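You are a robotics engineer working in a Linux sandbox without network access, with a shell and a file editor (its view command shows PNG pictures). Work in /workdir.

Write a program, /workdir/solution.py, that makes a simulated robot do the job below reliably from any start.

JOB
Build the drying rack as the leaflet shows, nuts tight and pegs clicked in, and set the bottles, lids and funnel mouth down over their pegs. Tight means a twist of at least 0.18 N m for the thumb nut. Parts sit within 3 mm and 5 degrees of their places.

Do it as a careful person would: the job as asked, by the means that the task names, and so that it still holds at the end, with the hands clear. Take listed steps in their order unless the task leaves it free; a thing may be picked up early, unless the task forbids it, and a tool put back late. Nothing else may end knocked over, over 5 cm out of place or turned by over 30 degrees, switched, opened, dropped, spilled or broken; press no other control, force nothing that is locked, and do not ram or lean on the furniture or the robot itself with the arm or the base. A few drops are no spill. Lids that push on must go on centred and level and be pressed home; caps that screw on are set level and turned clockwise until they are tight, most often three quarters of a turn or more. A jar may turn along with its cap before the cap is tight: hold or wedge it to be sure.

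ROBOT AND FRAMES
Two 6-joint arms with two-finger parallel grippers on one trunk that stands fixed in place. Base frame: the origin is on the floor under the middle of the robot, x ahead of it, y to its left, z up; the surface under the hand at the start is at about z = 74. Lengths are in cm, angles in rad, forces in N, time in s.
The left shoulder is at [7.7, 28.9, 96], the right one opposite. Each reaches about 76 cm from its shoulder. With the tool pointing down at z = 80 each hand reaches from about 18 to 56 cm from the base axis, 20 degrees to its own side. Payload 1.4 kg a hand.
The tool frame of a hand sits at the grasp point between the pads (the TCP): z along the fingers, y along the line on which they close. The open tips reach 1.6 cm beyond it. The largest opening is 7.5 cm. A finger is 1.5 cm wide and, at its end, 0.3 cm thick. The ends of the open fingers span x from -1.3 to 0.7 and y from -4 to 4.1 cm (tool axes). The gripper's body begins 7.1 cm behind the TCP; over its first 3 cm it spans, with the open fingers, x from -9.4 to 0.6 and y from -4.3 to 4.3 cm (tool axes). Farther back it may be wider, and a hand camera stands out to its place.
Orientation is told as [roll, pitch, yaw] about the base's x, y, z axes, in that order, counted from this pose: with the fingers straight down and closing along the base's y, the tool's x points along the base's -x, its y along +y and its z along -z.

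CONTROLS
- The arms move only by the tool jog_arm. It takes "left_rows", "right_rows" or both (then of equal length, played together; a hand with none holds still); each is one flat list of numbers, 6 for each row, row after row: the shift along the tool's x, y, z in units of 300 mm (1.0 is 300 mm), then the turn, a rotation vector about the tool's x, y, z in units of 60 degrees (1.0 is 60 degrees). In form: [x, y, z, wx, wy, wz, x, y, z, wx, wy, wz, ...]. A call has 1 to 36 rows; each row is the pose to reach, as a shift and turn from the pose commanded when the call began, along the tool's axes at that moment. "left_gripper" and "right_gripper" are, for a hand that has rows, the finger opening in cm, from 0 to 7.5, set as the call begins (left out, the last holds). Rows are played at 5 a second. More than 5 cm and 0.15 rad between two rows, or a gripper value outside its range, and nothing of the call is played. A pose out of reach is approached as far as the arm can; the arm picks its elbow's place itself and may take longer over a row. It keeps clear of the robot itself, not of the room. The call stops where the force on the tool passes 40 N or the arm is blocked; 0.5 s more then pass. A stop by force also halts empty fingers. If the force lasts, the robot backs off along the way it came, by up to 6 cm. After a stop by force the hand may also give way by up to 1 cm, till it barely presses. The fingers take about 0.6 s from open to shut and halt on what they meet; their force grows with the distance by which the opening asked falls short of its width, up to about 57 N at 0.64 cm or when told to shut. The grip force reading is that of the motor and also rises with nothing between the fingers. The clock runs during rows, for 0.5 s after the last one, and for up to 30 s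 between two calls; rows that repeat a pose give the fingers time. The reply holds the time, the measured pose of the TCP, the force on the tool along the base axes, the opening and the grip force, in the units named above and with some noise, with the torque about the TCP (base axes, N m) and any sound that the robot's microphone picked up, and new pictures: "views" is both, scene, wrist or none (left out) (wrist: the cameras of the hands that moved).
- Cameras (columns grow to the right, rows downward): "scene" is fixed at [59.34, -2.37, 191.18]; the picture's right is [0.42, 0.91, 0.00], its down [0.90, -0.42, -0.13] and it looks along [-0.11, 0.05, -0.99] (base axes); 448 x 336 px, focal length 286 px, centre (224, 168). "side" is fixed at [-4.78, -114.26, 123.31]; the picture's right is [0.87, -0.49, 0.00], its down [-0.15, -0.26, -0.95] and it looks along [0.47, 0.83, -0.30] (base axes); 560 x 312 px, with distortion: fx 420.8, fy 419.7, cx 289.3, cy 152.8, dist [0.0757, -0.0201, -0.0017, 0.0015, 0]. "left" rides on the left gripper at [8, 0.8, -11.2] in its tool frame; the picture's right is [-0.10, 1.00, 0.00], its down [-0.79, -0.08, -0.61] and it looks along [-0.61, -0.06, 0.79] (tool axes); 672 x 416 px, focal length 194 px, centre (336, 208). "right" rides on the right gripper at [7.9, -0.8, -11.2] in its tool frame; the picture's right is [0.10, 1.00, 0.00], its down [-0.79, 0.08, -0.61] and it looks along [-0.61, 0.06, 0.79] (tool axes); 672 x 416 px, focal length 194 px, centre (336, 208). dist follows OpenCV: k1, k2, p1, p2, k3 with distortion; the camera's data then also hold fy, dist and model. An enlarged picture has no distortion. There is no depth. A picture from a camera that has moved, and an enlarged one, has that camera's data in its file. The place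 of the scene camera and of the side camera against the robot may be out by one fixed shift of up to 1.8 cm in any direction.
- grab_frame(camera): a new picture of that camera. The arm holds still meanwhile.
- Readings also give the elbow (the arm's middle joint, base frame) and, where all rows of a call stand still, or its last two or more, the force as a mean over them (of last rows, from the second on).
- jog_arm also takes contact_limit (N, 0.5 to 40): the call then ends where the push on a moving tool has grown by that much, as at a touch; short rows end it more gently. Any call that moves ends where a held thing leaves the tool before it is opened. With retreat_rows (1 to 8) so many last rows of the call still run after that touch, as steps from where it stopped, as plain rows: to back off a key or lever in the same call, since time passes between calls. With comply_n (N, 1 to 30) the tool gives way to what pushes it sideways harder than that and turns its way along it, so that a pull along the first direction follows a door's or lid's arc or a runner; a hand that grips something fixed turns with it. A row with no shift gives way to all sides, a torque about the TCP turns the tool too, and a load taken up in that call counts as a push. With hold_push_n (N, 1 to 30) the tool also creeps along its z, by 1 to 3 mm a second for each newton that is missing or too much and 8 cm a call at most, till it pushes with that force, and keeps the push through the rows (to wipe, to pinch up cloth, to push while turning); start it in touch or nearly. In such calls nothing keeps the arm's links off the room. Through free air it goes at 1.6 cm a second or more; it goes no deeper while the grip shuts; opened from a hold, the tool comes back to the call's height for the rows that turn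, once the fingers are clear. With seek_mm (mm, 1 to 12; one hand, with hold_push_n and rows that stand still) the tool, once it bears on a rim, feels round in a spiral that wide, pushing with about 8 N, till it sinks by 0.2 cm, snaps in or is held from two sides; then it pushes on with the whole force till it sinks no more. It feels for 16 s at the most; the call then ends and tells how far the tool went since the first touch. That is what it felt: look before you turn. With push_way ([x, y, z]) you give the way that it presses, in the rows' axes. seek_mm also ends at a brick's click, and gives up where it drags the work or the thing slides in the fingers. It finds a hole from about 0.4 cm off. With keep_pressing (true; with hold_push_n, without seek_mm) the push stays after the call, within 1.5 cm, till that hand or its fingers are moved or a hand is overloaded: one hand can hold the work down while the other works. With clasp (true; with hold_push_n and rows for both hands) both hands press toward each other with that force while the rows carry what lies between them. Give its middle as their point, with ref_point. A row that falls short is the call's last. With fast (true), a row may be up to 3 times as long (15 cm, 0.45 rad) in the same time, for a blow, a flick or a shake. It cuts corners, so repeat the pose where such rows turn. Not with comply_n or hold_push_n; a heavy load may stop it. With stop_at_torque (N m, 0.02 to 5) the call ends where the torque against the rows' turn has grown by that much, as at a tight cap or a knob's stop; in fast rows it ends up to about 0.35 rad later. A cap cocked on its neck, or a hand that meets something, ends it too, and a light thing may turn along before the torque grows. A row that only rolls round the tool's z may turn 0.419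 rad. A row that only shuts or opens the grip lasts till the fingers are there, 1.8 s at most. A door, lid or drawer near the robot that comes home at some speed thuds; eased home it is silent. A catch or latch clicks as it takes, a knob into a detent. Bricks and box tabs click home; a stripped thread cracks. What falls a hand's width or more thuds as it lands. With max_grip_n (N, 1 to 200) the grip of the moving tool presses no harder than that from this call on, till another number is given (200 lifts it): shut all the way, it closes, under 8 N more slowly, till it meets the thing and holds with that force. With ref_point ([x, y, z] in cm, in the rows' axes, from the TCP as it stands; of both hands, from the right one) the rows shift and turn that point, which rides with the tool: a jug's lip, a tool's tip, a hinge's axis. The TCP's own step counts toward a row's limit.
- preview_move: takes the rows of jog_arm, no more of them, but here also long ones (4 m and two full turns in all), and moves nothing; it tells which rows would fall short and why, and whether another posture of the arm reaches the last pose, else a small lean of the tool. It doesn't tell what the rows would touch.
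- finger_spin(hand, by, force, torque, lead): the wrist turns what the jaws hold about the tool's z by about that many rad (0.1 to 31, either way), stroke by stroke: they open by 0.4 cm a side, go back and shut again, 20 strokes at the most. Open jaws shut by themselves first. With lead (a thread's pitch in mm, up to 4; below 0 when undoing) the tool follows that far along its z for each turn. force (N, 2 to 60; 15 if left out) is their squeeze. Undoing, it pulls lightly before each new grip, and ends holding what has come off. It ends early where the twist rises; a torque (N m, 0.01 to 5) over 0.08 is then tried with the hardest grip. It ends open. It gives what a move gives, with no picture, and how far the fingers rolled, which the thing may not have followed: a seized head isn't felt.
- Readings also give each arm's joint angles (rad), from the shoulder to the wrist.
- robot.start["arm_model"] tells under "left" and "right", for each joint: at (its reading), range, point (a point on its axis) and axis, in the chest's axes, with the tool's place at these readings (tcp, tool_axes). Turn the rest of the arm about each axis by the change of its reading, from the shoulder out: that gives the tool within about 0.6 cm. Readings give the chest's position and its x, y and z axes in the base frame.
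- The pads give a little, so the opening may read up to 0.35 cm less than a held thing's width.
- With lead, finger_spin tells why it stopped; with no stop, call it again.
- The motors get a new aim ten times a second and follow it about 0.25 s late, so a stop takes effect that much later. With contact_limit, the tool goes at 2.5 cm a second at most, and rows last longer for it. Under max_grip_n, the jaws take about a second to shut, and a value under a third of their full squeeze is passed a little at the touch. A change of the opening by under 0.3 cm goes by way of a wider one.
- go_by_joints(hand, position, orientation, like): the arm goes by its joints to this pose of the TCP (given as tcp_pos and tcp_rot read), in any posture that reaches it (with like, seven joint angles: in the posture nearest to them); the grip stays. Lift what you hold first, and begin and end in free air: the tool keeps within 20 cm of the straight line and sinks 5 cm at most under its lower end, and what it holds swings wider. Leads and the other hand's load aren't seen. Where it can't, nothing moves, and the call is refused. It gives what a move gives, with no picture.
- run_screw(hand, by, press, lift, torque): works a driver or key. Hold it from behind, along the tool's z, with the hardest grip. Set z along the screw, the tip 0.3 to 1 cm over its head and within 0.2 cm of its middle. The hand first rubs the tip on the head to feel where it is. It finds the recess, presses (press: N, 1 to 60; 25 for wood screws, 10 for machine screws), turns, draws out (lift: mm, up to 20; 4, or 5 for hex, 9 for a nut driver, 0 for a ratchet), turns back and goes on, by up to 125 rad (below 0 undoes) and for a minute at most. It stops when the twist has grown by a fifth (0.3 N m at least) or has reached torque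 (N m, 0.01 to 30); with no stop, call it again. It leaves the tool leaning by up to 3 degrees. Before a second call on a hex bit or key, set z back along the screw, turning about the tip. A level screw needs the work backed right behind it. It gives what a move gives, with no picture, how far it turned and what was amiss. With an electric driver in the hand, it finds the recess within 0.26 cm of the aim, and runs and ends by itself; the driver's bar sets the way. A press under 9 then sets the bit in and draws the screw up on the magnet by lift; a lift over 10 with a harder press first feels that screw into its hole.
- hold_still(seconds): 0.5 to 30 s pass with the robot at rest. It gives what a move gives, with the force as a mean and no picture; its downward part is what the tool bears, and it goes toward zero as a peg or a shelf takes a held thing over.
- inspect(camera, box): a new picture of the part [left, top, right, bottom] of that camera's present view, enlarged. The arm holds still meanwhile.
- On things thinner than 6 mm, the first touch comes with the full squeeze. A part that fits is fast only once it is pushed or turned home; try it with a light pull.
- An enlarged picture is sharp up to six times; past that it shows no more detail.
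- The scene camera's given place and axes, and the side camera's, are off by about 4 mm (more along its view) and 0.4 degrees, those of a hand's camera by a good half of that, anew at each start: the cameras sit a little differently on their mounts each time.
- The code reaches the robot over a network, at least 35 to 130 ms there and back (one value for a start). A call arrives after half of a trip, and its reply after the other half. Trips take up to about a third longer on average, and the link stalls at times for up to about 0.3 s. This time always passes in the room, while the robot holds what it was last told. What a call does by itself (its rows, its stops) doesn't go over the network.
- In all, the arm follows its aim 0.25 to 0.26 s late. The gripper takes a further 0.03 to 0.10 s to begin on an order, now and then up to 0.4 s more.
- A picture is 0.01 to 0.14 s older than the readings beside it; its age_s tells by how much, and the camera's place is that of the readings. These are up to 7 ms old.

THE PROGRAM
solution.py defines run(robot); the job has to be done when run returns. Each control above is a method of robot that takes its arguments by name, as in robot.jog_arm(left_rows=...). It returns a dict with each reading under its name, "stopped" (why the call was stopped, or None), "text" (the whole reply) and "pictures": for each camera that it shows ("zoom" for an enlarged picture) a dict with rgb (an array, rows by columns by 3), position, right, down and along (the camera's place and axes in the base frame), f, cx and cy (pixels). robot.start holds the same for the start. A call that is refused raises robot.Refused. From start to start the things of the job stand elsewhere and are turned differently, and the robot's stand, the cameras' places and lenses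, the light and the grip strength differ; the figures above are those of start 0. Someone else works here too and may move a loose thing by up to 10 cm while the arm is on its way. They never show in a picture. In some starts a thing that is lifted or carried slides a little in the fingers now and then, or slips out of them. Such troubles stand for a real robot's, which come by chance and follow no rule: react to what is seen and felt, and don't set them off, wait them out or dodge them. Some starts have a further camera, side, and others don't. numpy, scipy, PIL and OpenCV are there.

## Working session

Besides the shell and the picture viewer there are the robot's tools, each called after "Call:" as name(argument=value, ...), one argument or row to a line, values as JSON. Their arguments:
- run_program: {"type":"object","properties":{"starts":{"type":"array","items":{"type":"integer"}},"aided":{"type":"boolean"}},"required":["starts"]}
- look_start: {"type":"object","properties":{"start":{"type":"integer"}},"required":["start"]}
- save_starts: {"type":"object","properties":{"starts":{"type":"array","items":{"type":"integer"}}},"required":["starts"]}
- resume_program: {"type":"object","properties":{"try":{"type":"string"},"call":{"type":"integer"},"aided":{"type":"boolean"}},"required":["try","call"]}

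Start 0 reads:
time_s: 0.0
left_tcp_pos: [31.24, 11.59, 95.88]
left_tcp_rot: [-0.01, -0.002, -0.002]
left_ft_force: [0.0, 0.2, -0.3]
left_moment: [-0.05, 0.01, -0.02]
left_finger_gap: 7.49
left_grip_force: 0.1
left_joint angles: [0.553, 0.29, 0.0, 1.576, 1.267, 1.564, 0.55]
left_elbow: [14.09, 25.0, 121.3]
right_tcp_pos: [29.06, -16.33, 102.35]
right_tcp_rot: [0.009, -0.002, 0.003]
right_ft_force: [0.5, 0.4, -0.3]
right_moment: [0.01, 0.01, -0.01]
right_finger_gap: 7.49
right_grip_force: 0.1
right_joint angles: [0.459, 0.14, 0.0, 1.501, 1.496, 1.564, 0.456]
right_elbow: [11.09, -27.5, 122.1]
chest position: [0.01, -0.01, 95.99]
chest axes: [[1.0, 0.0004, 0.0], [-0.0004, 1.0, 0.0], [0.0, 0.0, 1.0]]
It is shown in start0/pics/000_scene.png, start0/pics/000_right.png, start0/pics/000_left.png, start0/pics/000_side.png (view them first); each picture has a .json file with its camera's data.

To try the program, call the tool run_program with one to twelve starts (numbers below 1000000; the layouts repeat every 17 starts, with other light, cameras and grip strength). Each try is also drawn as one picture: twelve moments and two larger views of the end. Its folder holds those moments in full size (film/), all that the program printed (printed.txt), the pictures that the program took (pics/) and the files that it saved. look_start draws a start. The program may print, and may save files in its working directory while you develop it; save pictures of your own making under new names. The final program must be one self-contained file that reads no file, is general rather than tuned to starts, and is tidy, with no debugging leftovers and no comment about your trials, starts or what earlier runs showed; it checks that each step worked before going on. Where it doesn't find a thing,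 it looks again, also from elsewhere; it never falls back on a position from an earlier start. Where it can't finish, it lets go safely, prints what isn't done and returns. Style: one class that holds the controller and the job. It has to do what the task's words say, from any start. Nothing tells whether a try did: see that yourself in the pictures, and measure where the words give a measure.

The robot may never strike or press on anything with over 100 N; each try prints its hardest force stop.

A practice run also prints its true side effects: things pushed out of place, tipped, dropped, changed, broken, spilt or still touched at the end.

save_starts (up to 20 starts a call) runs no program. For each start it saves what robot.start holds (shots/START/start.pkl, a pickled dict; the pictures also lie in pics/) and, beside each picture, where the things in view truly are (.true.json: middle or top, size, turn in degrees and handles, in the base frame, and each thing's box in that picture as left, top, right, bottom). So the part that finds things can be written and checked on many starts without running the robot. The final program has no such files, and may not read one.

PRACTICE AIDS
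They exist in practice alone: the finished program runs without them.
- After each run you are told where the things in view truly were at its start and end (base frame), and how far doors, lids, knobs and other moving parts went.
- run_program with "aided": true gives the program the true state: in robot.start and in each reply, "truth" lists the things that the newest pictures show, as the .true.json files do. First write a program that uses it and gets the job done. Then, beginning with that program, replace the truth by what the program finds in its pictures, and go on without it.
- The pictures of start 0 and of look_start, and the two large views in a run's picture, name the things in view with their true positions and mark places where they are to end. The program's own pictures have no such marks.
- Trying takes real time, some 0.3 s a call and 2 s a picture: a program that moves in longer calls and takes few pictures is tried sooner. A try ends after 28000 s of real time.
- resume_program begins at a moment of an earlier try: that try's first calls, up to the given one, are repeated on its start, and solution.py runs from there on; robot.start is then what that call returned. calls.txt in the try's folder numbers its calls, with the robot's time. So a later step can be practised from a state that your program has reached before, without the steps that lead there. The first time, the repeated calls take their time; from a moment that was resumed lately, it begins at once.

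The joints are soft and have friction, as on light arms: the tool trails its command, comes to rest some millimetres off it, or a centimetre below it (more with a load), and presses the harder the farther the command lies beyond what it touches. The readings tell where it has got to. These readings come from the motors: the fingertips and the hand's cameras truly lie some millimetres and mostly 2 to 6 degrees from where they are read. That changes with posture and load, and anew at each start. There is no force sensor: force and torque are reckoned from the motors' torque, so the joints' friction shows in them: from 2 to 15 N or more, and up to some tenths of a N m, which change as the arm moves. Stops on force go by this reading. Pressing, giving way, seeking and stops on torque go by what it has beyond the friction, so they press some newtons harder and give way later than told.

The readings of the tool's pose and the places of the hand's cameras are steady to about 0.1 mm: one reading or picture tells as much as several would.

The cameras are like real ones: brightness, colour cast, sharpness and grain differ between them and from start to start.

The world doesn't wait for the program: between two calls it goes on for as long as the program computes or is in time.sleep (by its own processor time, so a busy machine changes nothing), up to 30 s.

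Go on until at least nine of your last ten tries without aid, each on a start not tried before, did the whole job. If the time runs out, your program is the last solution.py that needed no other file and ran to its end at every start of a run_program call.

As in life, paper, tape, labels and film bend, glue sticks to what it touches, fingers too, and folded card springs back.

```bash
cd /workdir; ls -laR . | head -50; cat start0/pics/*.json; nproc; free -g; python3 -V; pip list 2>/dev/null
```

```text
.:
total 16
drwxr-xr-x  4 agent agent 4096 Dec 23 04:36 .
drwxr-xr-x 22 root  root  4096 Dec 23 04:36 ..
drwxr-xr-x  2 agent agent 4096 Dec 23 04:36 pics
drwxr-xr-x  3 agent agent 4096 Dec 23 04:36 start0

./pics:
total 8
drwxr-xr-x 2 agent agent 4096 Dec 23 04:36 .
drwxr-xr-x 4 agent agent 4096 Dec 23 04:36 ..

./start0:
total 12
drwxr-xr-x 3 agent agent 4096 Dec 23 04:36 .
drwxr-xr-x 4 agent agent 4096 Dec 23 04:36 ..
drwxr-xr-x 2 agent agent 4096 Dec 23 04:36 pics

./start0/pics:
total 1216
drwxr-xr-x 2 agent agent   4096 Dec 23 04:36 .
drwxr-xr-x 3 agent agent   4096 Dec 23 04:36 ..
-rw-r--r-- 1 agent agent    196 Jan  1  1970 000_left.json
-rw-r--r-- 1 agent agent 345978 Jan  1  1970 000_left.png
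-rw-r--r-- 1 agent agent    194 Jan  1  1970 000_right.json
-rw-r--r-- 1 agent agent 347340 Jan  1  1970 000_right.png
-rw-r--r-- 1 agent agent    193 Jan  1  1970 000_scene.json
-rw-r--r-- 1 agent agent 260850 Jan  1  1970 000_scene.png
-rw-r--r-- 1 agent agent    276 Jan  1  1970 000_side.json
-rw-r--r-- 1 agent agent 261779 Jan  1  1970 000_side.png
{"position": [23.3, 12.56, 107.04], "right": [0.1011, 0.9948, -0.0089], "down": [0.7851, -0.0743, 0.615], "along": [0.6112, -0.0691, -0.7885], "f": 193.8, "cx": 336.0, "cy": 208.0, "age_s": 0.028}{"position": [21.0, -17.25, 113.53], "right": [-0.0999, 0.995, 0.0092], "down": [0.786, 0.0732, 0.6138], "along": [0.6101, 0.0685, -0.7894], "f": 193.8, "cx": 336.0, "cy": 208.0, "age_s": 0.046}{"position": [59.34, -2.37, 191.18], "right": [0.4193, 0.9079, 0.0], "down": [0.9007, -0.416, -0.1255], "along": [-0.114, 0.0526, -0.9921], "f": 286.4, "cx": 224.0, "cy": 168.0, "age_s": 0.021}{"position": [-4.78, -114.26, 123.31], "right": [0.8716, -0.4903, 0.0], "down": [-0.1472, -0.2617, -0.9539], "along": [0.4676, 0.8314, -0.3002], "f": 420.8, "cx": 289.3, "cy": 152.8, "fy": 419.7, "dist": [0.0757, -0.0201, -0.0017, 0.0015, 0], "model": "radial", "age_s": 0.02}2
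               total        used        free      shared  buff/cache   available
Mem:               3           0           3           0           0           3
Swap:              0           0           0
Python 3.13.15
```

View /workdir/start0/pics/000_scene.png

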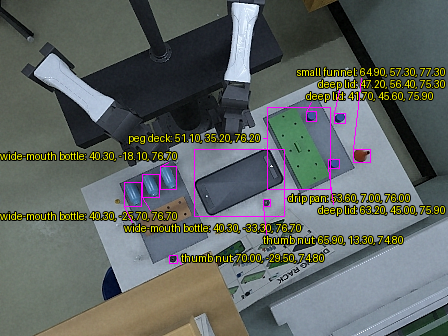

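View /workdir/start0/pics/000_right.png

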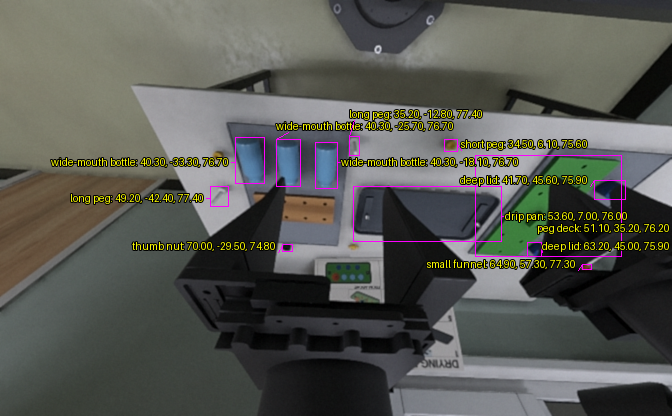

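View /workdir/start0/pics/000_left.png

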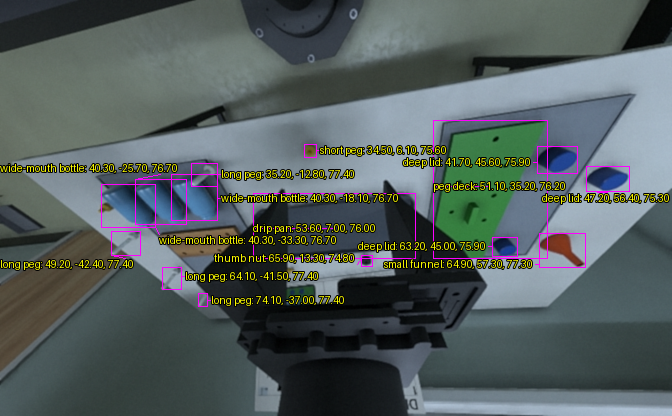

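View /workdir/start0/pics/000_side.png

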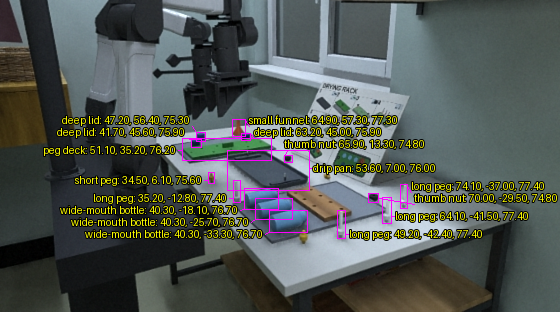

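Call:
save_starts(
  starts=[0,1,2,3,4,5,6,7,8,9,10,11,12,13,14,15,16],
)

```text
shots/0: start.pkl, pics/000_scene.true.json, pics/000_right.true.json, pics/000_left.true.json, pics/000_side.true.json
shots/1: start.pkl, pics/000_scene.true.json, pics/000_right.true.json, pics/000_left.true.json, pics/000_side.true.json
shots/2: start.pkl, pics/000_scene.true.json, pics/000_right.true.json, pics/000_left.true.json, pics/000_side.true.json
shots/3: start.pkl, pics/000_scene.true.json, pics/000_right.true.json, pics/000_left.true.json, pics/000_side.true.json
shots/4: start.pkl, pics/000_scene.true.json, pics/000_right.true.json, pics/000_left.true.json, pics/000_side.true.json
shots/5: start.pkl, pics/000_scene.true.json, pics/000_right.true.json, pics/000_left.true.json, pics/000_side.true.json
shots/6: start.pkl, pics/000_scene.true.json, pics/000_right.true.json, pics/000_left.true.json, pics/000_side.true.json
shots/7: start.pkl, pics/000_scene.true.json, pics/000_right.true.json, pics/000_left.true.json, pics/000_side.true.json
shots/8: start.pkl, pics/000_scene.true.json, pics/000_right.true.json, pics/000_left.true.json, pics/000_side.true.json
shots/9: start.pkl, pics/000_scene.true.json, pics/000_right.true.json, pics/000_left.true.json, pics/000_side.true.json
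shots/10: start.pkl, pics/000_scene.true.json, pics/000_right.true.json, pics/000_left.true.json, pics/000_side.true.json
shots/11: start.pkl, pics/000_scene.true.json, pics/000_right.true.json, pics/000_left.true.json, pics/000_side.true.json
shots/12: start.pkl, pics/000_scene.true.json, pics/000_right.true.json, pics/000_left.true.json, pics/000_side.true.json
shots/13: start.pkl, pics/000_scene.true.json, pics/000_right.true.json, pics/000_left.true.json, pics/000_side.true.json
shots/14: start.pkl, pics/000_scene.true.json, pics/000_right.true.json, pics/000_left.true.json, pics/000_side.true.json
shots/15: start.pkl, pics/000_scene.true.json, pics/000_right.true.json, pics/000_left.true.json, pics/000_side.true.json
shots/16: start.pkl, pics/000_scene.true.json, pics/000_right.true.json, pics/000_left.true.json, pics/000_side.true.json
```

```bash
cd /workdir; ls shots/0 shots/0/pics; for f in shots/0/pics/*.true.json; do echo $f; cat $f; echo; done; python3 -c "
import pickle
s=pickle.load(open('shots/0/start.pkl','rb'))
for k,v in s.items():
    if k=='pictures':
        for c,p in v.items(): print(c,{a:(b.shape if a=='rgb' else b) for a,b in p.items()})
    else: print(k,':',v)
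"; python3 -c "
import numpy, scipy, cv2, PIL; print(numpy.__version__, scipy.__version__, cv2.__version__, PIL.__version__)"; python3 -c "import torch" ; python3 -c "import sklearn"; python3 -c "import matplotlib"; which gcc g++ cc
```

```text
shots/0:
pics
start.pkl

shots/0/pics:
000_left.json
000_left.png
000_left.true.json
000_right.json
000_right.png
000_right.true.json
000_scene.json
000_scene.png
000_scene.true.json
000_side.json
000_side.png
000_side.true.json
shots/0/pics/000_left.true.json
{"time_s": 0.0, "things": [{"name": "drip pan", "centre": [53.6, 7.0, 76.0], "size": [34.0, 15.6, 4.0], "yaw": -90.0, "tilt": 0, "foot_top_z": [74.0, 78.0], "box": [253, 193, 415, 258]}, {"name": "peg deck", "centre": [51.1, 35.2, 76.2], "size": [31.6, 12.8, 3.2], "yaw": 0.0, "tilt": 0, "foot_top_z": [74.6, 77.8], "box": [433, 120, 547, 258]}, {"name": "wide-mouth bottle", "centre": [40.3, -18.1, 76.7], "size": [4.2, 4.2, 8.8], "yaw": 90.0, "tilt": 90, "foot_top_z": [74.4, 79.0], "box": [171, 174, 217, 220]}, {"name": "deep lid", "centre": [41.7, 45.6, 75.9], "size": [3.6, 3.6, 2.7], "yaw": -12.0, "tilt": 0, "foot_top_z": [74.6, 77.3], "box": [537, 146, 577, 173]}, {"name": "wide-mouth bottle", "centre": [40.3, -25.7, 76.7], "size": [4.2, 4.2, 8.8], "yaw": 90.0, "tilt": 90, "foot_top_z": [74.4, 79.0], "box": [135, 179, 186, 224]}, {"name": "deep lid", "centre": [47.2, 56.4, 75.3], "size": [3.6, 3.6, 2.7], "yaw": 109.0, "tilt": 0, "foot_top_z": [74.0, 76.7], "box": [586, 166, 629, 191]}, {"name": "wide-mouth bottle", "centre": [40.3, -33.3, 76.7], "size": [4.2, 4.2, 8.8], "yaw": 90.0, "tilt": 90, "foot_top_z": [74.4, 79.0], "box": [101, 184, 155, 227]}, {"name": "deep lid", "centre": [63.2, 45.0, 75.9], "size": [3.6, 3.6, 2.7], "yaw": 2.0, "tilt": 0, "foot_top_z": [74.6, 77.3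], "box": [492, 237, 517, 256]}, {"name": "small funnel", "centre": [64.9, 57.3, 77.3], "size": [5.6, 5.3, 6.6], "yaw": 70.0, "tilt": 0, "foot_top_z": [74.0, 80.6], "box": [539, 233, 585, 267]}, {"name": "thumb nut", "centre": [65.9, 13.3, 74.8], "size": [2.8, 2.8, 1.6], "yaw": -26.0, "tilt": 0, "foot_top_z": [74.0, 75.6], "box": [361, 255, 372, 266]}, {"name": "thumb nut", "centre": [70.0, -29.5, 74.8], "size": [2.8, 2.8, 1.6], "yaw": -70.0, "tilt": 0, "foot_top_z": [74.0, 75.6]}, {"name": "long peg", "centre": [74.1, -37.0, 77.4], "size": [1.9, 1.9, 6.9], "yaw": 161.0, "tilt": 0, "foot_top_z": [74.0, 80.9], "box": [198, 293, 207, 306]}, {"name": "long peg", "centre": [49.2, -42.4, 77.4], "size": [1.9, 1.9, 6.9], "yaw": 78.0, "tilt": 0, "foot_top_z": [74.0, 80.9], "box": [111, 231, 140, 255]}, {"name": "long peg", "centre": [35.2, -12.8, 77.4], "size": [1.9, 1.9, 6.9], "yaw": 13.0, "tilt": 0, "foot_top_z": [74.0, 80.9], "box": [191, 163, 217, 186]}, {"name": "long peg", "centre": [64.1, -41.5, 77.4], "size": [1.9, 1.9, 6.9], "yaw": -141.0, "tilt": 0, "foot_top_z": [74.0, 80.9], "box": [162, 267, 181, 289]}, {"name": "short peg", "centre": [34.5, 6.1, 75.6], "size": [1.9, 1.9, 3.3], "yaw": 90.0, "tilt": 0, "foot_top_z": [74.0, 77.3], "box": [304, 144, 316, 157]}]}
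shots/0/pics/000_right.true.json
{"time_s": 0.0, "things": [{"name": "drip pan", "centre": [53.6, 7.0, 76.0], "size": [34.0, 15.6, 4.0], "yaw": -90.0, "tilt": 0, "foot_top_z": [74.0, 78.0], "box": [353, 186, 501, 241]}, {"name": "peg deck", "centre": [51.1, 35.2, 76.2], "size": [31.6, 12.8, 3.2], "yaw": 0.0, "tilt": 0, "foot_top_z": [74.6, 77.8], "box": [475, 155, 621, 256]}, {"name": "wide-mouth bottle", "centre": [40.3, -18.1, 76.7], "size": [4.2, 4.2, 8.8], "yaw": 90.0, "tilt": 90, "foot_top_z": [74.4, 79.0], "box": [315, 142, 337, 188]}, {"name": "deep lid", "centre": [41.7, 45.6, 75.9], "size": [3.6, 3.6, 2.7], "yaw": -12.0, "tilt": 0, "foot_top_z": [74.6, 77.3], "box": [594, 180, 625, 199]}, {"name": "wide-mouth bottle", "centre": [40.3, -25.7, 76.7], "size": [4.2, 4.2, 8.8], "yaw": 90.0, "tilt": 90, "foot_top_z": [74.4, 79.0], "box": [276, 139, 300, 186]}, {"name": "deep lid", "centre": [47.2, 56.4, 75.3], "size": [3.6, 3.6, 2.7], "yaw": 109.0, "tilt": 0, "foot_top_z": [74.0, 76.7]}, {"name": "wide-mouth bottle", "centre": [40.3, -33.3, 76.7], "size": [4.2, 4.2, 8.8], "yaw": 90.0, "tilt": 90, "foot_top_z": [74.4, 79.0], "box": [235, 137, 264, 183]}, {"name": "deep lid", "centre": [63.2, 45.0, 75.9], "size": [3.6, 3.6, 2.7], "yaw": 2.0, "tilt": 0, "foot_top_z": [74.6, 77.3], "box": [527, 242, 541, 256]}, {"name": "small funnel", "centre": [64.9, 57.3, 77.3], "size": [5.6, 5.3, 6.6], "yaw": 70.0, "tilt": 0, "foot_top_z": [74.0, 80.6], "box": [582, 264, 591, 269]}, {"name": "thumb nut", "centre": [65.9, 13.3, 74.8], "size": [2.8, 2.8, 1.6], "yaw": -26.0, "tilt": 0, "foot_top_z": [74.0, 75.6]}, {"name": "thumb nut", "centre": [70.0, -29.5, 74.8], "size": [2.8, 2.8, 1.6], "yaw": -70.0, "tilt": 0, "foot_top_z": [74.0, 75.6], "box": [282, 244, 292, 251]}, {"name": "long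 peg", "centre": [74.1, -37.0, 77.4], "size": [1.9, 1.9, 6.9], "yaw": 161.0, "tilt": 0, "foot_top_z": [74.0, 80.9]}, {"name": "long peg", "centre": [49.2, -42.4, 77.4], "size": [1.9, 1.9, 6.9], "yaw": 78.0, "tilt": 0, "foot_top_z": [74.0, 80.9], "box": [210, 186, 228, 206]}, {"name": "long peg", "centre": [35.2, -12.8, 77.4], "size": [1.9, 1.9, 6.9], "yaw": 13.0, "tilt": 0, "foot_top_z": [74.0, 80.9], "box": [349, 136, 359, 155]}, {"name": "long peg", "centre": [64.1, -41.5, 77.4], "size": [1.9, 1.9, 6.9], "yaw": -141.0, "tilt": 0, "foot_top_z": [74.0, 80.9]}, {"name": "short peg", "centre": [34.5, 6.1, 75.6], "size": [1.9, 1.9, 3.3], "yaw": 90.0, "tilt": 0, "foot_top_z": [74.0, 77.3], "box": [444, 139, 457, 151]}]}
shots/0/pics/000_scene.true.json
{"time_s": 0.0, "things": [{"name": "drip pan", "centre": [53.6, 7.0, 76.0], "size": [34.0, 15.6, 4.0], "yaw": -90.0, "tilt": 0, "foot_top_z": [74.0, 78.0], "box": [194, 149, 284, 216]}, {"name": "peg deck", "centre": [51.1, 35.2, 76.2], "size": [31.6, 12.8, 3.2], "yaw": 0.0, "tilt": 0, "foot_top_z": [74.6, 77.8], "box": [267, 107, 330, 189]}, {"name": "wide-mouth bottle", "centre": [40.3, -18.1, 76.7], "size": [4.2, 4.2, 8.8], "yaw": 90.0, "tilt": 90, "foot_top_z": [74.4, 79.0], "box": [160, 166, 176, 189]}, {"name": "deep lid", "centre": [41.7, 45.6, 75.9], "size": [3.6, 3.6, 2.7], "yaw": -12.0, "tilt": 0, "foot_top_z": [74.6, 77.3], "box": [306, 111, 316, 121]}, {"name": "wide-mouth bottle", "centre": [40.3, -25.7, 76.7], "size": [4.2, 4.2, 8.8], "yaw": 90.0, "tilt": 90, "foot_top_z": [74.4, 79.0], "box": [142, 174, 159, 197]}, {"name": "deep lid", "centre": [47.2, 56.4, 75.3], "size": [3.6, 3.6, 2.7], "yaw": 109.0, "tilt": 0, "foot_top_z": [74.0, 76.7], "box": [334, 113, 345, 123]}, {"name": "wide-mouth bottle", "centre":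 [40.3, -33.3, 76.7], "size": [4.2, 4.2, 8.8], "yaw": 90.0, "tilt": 90, "foot_top_z": [74.4, 79.0], "box": [124, 182, 141, 206]}, {"name": "deep lid", "centre": [63.2, 45.0, 75.9], "size": [3.6, 3.6, 2.7], "yaw": 2.0, "tilt": 0, "foot_top_z": [74.6, 77.3], "box": [328, 159, 339, 168]}, {"name": "small funnel", "centre": [64.9, 57.3, 77.3], "size": [5.6, 5.3, 6.6], "yaw": 70.0, "tilt": 0, "foot_top_z": [74.0, 80.6], "box": [353, 149, 370, 162]}, {"name": "thumb nut", "centre": [65.9, 13.3, 74.8], "size": [2.8, 2.8, 1.6], "yaw": -26.0, "tilt": 0, "foot_top_z": [74.0, 75.6], "box": [263, 199, 270, 206]}, {"name": "thumb nut", "centre": [70.0, -29.5, 74.8], "size": [2.8, 2.8, 1.6], "yaw": -70.0, "tilt": 0, "foot_top_z": [74.0, 75.6], "box": [169, 255, 177, 263]}, {"name": "long peg", "centre": [74.1, -37.0, 77.4], "size": [1.9, 1.9, 6.9], "yaw": 161.0, "tilt": 0, "foot_top_z": [74.0, 80.9]}, {"name": "long peg", "centre": [49.2, -42.4, 77.4], "size": [1.9, 1.9, 6.9], "yaw": 78.0, "tilt": 0, "foot_top_z": [74.0, 80.9]}, {"name": "long peg", "centre": [35.2, -12.8, 77.4], "size": [1.9, 1.9, 6.9], "yaw": 13.0, "tilt": 0, "foot_top_z": [74.0, 80.9]}, {"name": "long peg", "centre": [64.1, -41.5, 77.4], "size": [1.9, 1.9, 6.9], "yaw": -141.0, "tilt": 0, "foot_top_z": [74.0, 80.9]}, {"name": "short peg", "centre": [34.5, 6.1, 75.6], "size": [1.9, 1.9, 3.3], "yaw": 90.0, "tilt": 0, "foot_top_z": [74.0, 77.3]}]}
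shots/0/pics/000_side.true.json
{"time_s": 0.0, "things": [{"name": "drip pan", "centre": [53.6, 7.0, 76.0], "size": [34.0, 15.6, 4.0], "yaw": -90.0, "tilt": 0, "foot_top_z": [74.0, 78.0], "box": [227, 150, 309, 190]}, {"name": "peg deck", "centre": [51.1, 35.2, 76.2], "size": [31.6, 12.8, 3.2], "yaw": 0.0, "tilt": 0, "foot_top_z": [74.6, 77.8], "box": [182, 138, 271, 160]}, {"name": "wide-mouth bottle", "centre": [40.3, -18.1, 76.7], "size": [4.2, 4.2, 8.8], "yaw": 90.0, "tilt": 90, "foot_top_z": [74.4, 79.0], "box": [244, 188, 278, 209]}, {"name": "deep lid", "centre": [41.7, 45.6, 75.9], "size": [3.6, 3.6, 2.7], "yaw": -12.0, "tilt": 0, "foot_top_z": [74.6, 77.3], "box": [191, 139, 201, 147]}, {"name": "wide-mouth bottle", "centre": [40.3, -25.7, 76.7], "size": [4.2, 4.2, 8.8], "yaw": 90.0, "tilt": 90, "foot_top_z": [74.4, 79.0], "box": [255, 198, 292, 219]}, {"name": "deep lid", "centre": [47.2, 56.4, 75.3], "size": [3.6, 3.6, 2.7], "yaw": 109.0, "tilt": 0, "foot_top_z": [74.0, 76.7], "box": [196, 132, 205, 141]}, {"name": "wide-mouth bottle", "centre": [40.3, -33.3, 76.7], "size": [4.2, 4.2, 8.8], "yaw": 90.0, "tilt": 90, "foot_top_z": [74.4, 79.0], "box": [269, 210, 307, 232]}, {"name": "deep lid", "centre": [63.2, 45.0, 75.9], "size": [3.6, 3.6, 2.7], "yaw": 2.0, "tilt": 0, "foot_top_z": [74.6, 77.3], "box": [241, 133, 250, 140]}, {"name": "small funnel", "centre": [64.9, 57.3, 77.3], "size": [5.6, 5.3, 6.6], "yaw": 70.0, "tilt": 0, "foot_top_z": [74.0, 80.6], "box": [232, 119, 245, 136]}, {"name": "thumb nut", "centre": [65.9, 13.3, 74.8], "size": [2.8, 2.8, 1.6], "yaw": -26.0, "tilt": 0, "foot_top_z": [74.0, 75.6], "box": [284, 155, 292, 162]}, {"name": "thumb nut", "centre": [70.0, -29.5, 74.8], "size": [2.8, 2.8, 1.6], "yaw": -70.0, "tilt": 0, "foot_top_z": [74.0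, 75.6], "box": [368, 193, 378, 202]}, {"name": "long peg", "centre": [74.1, -37.0, 77.4], "size": [1.9, 1.9, 6.9], "yaw": 161.0, "tilt": 0, "foot_top_z": [74.0, 80.9], "box": [400, 184, 407, 208]}, {"name": "long peg", "centre": [49.2, -42.4, 77.4], "size": [1.9, 1.9, 6.9], "yaw": 78.0, "tilt": 0, "foot_top_z": [74.0, 80.9], "box": [337, 210, 345, 238]}, {"name": "long peg", "centre": [35.2, -12.8, 77.4], "size": [1.9, 1.9, 6.9], "yaw": 13.0, "tilt": 0, "foot_top_z": [74.0, 80.9], "box": [233, 180, 240, 202]}, {"name": "long peg", "centre": [64.1, -41.5, 77.4], "size": [1.9, 1.9, 6.9], "yaw": -141.0, "tilt": 0, "foot_top_z": [74.0, 80.9], "box": [382, 197, 391, 223]}, {"name": "short peg", "centre": [34.5, 6.1, 75.6], "size": [1.9, 1.9, 3.3], "yaw": 90.0, "tilt": 0, "foot_top_z": [74.0, 77.3], "box": [208, 172, 214, 183]}]}
stopped : None
text : time_s: 0.0
left_tcp_pos: [31.24, 11.59, 95.88]
left_tcp_rot: [-0.01, -0.002, -0.002]
left_ft_force: [0.0, 0.2, -0.3]
left_moment: [-0.05, 0.01, -0.02]
left_finger_gap: 7.49
left_grip_force: 0.1
left_joint angles: [0.553, 0.29, 0.0, 1.576, 1.267, 1.564, 0.55]
left_elbow: [14.09, 25.0, 121.3]
right_tcp_pos: [29.06, -16.33, 102.35]
right_tcp_rot: [0.009, -0.002, 0.003]
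right_ft_force: [0.5, 0.4, -0.3]
right_moment: [0.01, 0.01, -0.01]
right_finger_gap: 7.49
right_grip_force: 0.1
right_joint angles: [0.459, 0.14, 0.0, 1.501, 1.496, 1.564, 0.456]
right_elbow: [11.09, -27.5, 122.1]
chest position: [0.01, -0.01, 95.99]
chest axes: [[1.0, 0.0004, 0.0], [-0.0004, 1.0, 0.0], [0.0, 0.0, 1.0]]
time_s : 0.0
left_tcp_pos : [31.24, 11.59, 95.88]
left_tcp_rot : [-0.01, -0.002, -0.002]
left_ft_force : [0.0, 0.2, -0.3]
left_moment : [-0.05, 0.01, -0.02]
left_finger_gap : 7.49
left_grip_force : 0.1
left_joint angles : [0.553, 0.29, 0.0, 1.576, 1.267, 1.564, 0.55]
left_elbow : [14.09, 25.0, 121.3]
right_tcp_pos : [29.06, -16.33, 102.35]
right_tcp_rot : [0.009, -0.002, 0.003]
right_ft_force : [0.5, 0.4, -0.3]
right_moment : [0.01, 0.01, -0.01]
right_finger_gap : 7.49
right_grip_force : 0.1
right_joint angles : [0.459, 0.14, 0.0, 1.501, 1.496, 1.564, 0.456]
right_elbow : [11.09, -27.5, 122.1]
chest position : [0.01, -0.01, 95.99]
chest axes : [[1.0, 0.0004, 0.0], [-0.0004, 1.0, 0.0], [0.0, 0.0, 1.0]]
scene {'position': array([ 59.34,  -2.37, 191.18]), 'right': array([0.4193, 0.9079, 0.    ]), 'down': array([ 0.9007, -0.416 , -0.1255]), 'along': array([-0.114 ,  0.0526, -0.9921]), 'f': 286.4, 'cx': 224.0, 'cy': 168.0, 'age_s': 0.021, 'rgb': (336, 448, 3)}
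right {'position': array([ 21.  , -17.25, 113.53]), 'right': array([-0.0999,  0.995 ,  0.0092]), 'down': array([0.786 , 0.0732, 0.6138]), 'along': array([ 0.6101,  0.0685, -0.7894]), 'f': 193.8, 'cx': 336.0, 'cy': 208.0, 'age_s': 0.046, 'rgb': (416, 672, 3)}
left {'position': array([ 23.3 ,  12.56, 107.04]), 'right': array([ 0.1011,  0.9948, -0.0089]), 'down': array([ 0.7851, -0.0743,  0.615 ]), 'along': array([ 0.6112, -0.0691, -0.7885]), 'f': 193.8, 'cx': 336.0, 'cy': 208.0, 'age_s': 0.028, 'rgb': (416, 672, 3)}
side {'position': array([  -4.78, -114.26,  123.31]), 'right': array([ 0.8716, -0.4903,  0.    ]), 'down': array([-0.1472, -0.2617, -0.9539]), 'along': array([ 0.4676,  0.8314, -0.3002]), 'f': 420.8, 'cx': 289.3, 'cy': 152.8, 'fy': 419.7, 'dist': array([ 0.0757, -0.0201, -0.0017,  0.0015,  0.    ]), 'model': 'radial', 'age_s': 0.02, 'rgb': (312, 560, 3)}
arm_model : {'left': {'at': [0.55309, 0.29007, 0.0, 1.57638, 1.26798, 1.56312, 0.55013], 'range': [[-2.58309, 3.01942], [-1.53589, 2.05949], [0.0, 0.0], [0.03491, 3.05433], [-1.53589, 1.53589], [0.03491, 3.10669], [-2.05949, 2.05949]], 'point': [[6.0, 30.0, -4.09], [7.7, 28.95, 0.0], [7.7, 28.95, 0.0], [14.13, 24.98, 25.3], [35.56, 11.75, 23.89], [38.97, 9.65, 16.52], [35.61, 11.69, 12.96]], 'axis': [[0.0, 0.0, -1.0], [0.5253, 0.8509, 0.0], [0.0, 0.0, 0.0], [0.5253, 0.8509, 0.0], [0.5253, 0.8509, 0.0], [0.8509, -0.5253, 0.0071], [-0.002, 0.0102, 0.9999]], 'slides': [False, False, False, False, False, False, False], 'tcp': [31.24, 11.57, -0.14], 'tool_axes': [[-1.0, 0.0029, -0.0021], [0.0029, 0.9999, -0.0102], [0.002, -0.0102, -0.9999]]}, 'right': {'at': [0.45867, 0.14032, 0.0, 1.50098, 1.49592, 1.56364, 0.45571], 'range': [[-2.58309, 3.01942], [-1.53589, 2.05949], [0.0, 0.0], [0.03491, 3.05433], [-1.53589, 1.53589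], [0.03491, 3.10669], [-2.05949, 2.05949]], 'point': [[6.0, -30.0, -4.09], [7.79, -29.11, 0.0], [7.79, -29.11, 0.0], [11.1, -27.48, 26.14], [33.39, -16.47, 30.4], [36.97, -14.71, 23.02], [33.43, -16.43, 19.47]], 'axis': [[0.0, 0.0, 1.0], [-0.4427, 0.8966, 0.0], [0.0, 0.0, 0.0], [-0.4427, 0.8966, 0.0], [-0.4427, 0.8966, 0.0], [-0.8966, -0.4427, -0.0045], [0.0009, 0.0084, -1.0]], 'slides': [False, False, False, False, False, False, False], 'tcp': [29.04, -16.33, 6.37], 'tool_axes': [[-1.0, -0.0029, -0.0009], [-0.0029, 1.0, 0.0084], [0.0009, 0.0084, -1.0]]}}
2.3.5 1.16.1 4.12.0 12.3.0Traceback (most recent call last):
  File "<string>", line 1, in <module>
    import torch
ModuleNotFoundError: No module named 'torch'
Traceback (most recent call last):
  File "<string>", line 1, in <module>
    import sklearn
ModuleNotFoundError: No module named 'sklearn'
Traceback (most recent call last):
  File "<string>", line 1, in <module>
    import matplotlib
ModuleNotFoundError: No module named 'matplotlib'
which: no gcc in (/usr/local/sbin:/usr/local/bin:/usr/sbin:/usr/bin:/sbin:/bin)
which: no g++ in (/usr/local/sbin:/usr/local/bin:/usr/sbin:/usr/bin:/sbin:/bin)
which: no cc in (/usr/local/sbin:/usr/local/bin:/usr/sbin:/usr/bin:/sbin:/bin)
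```

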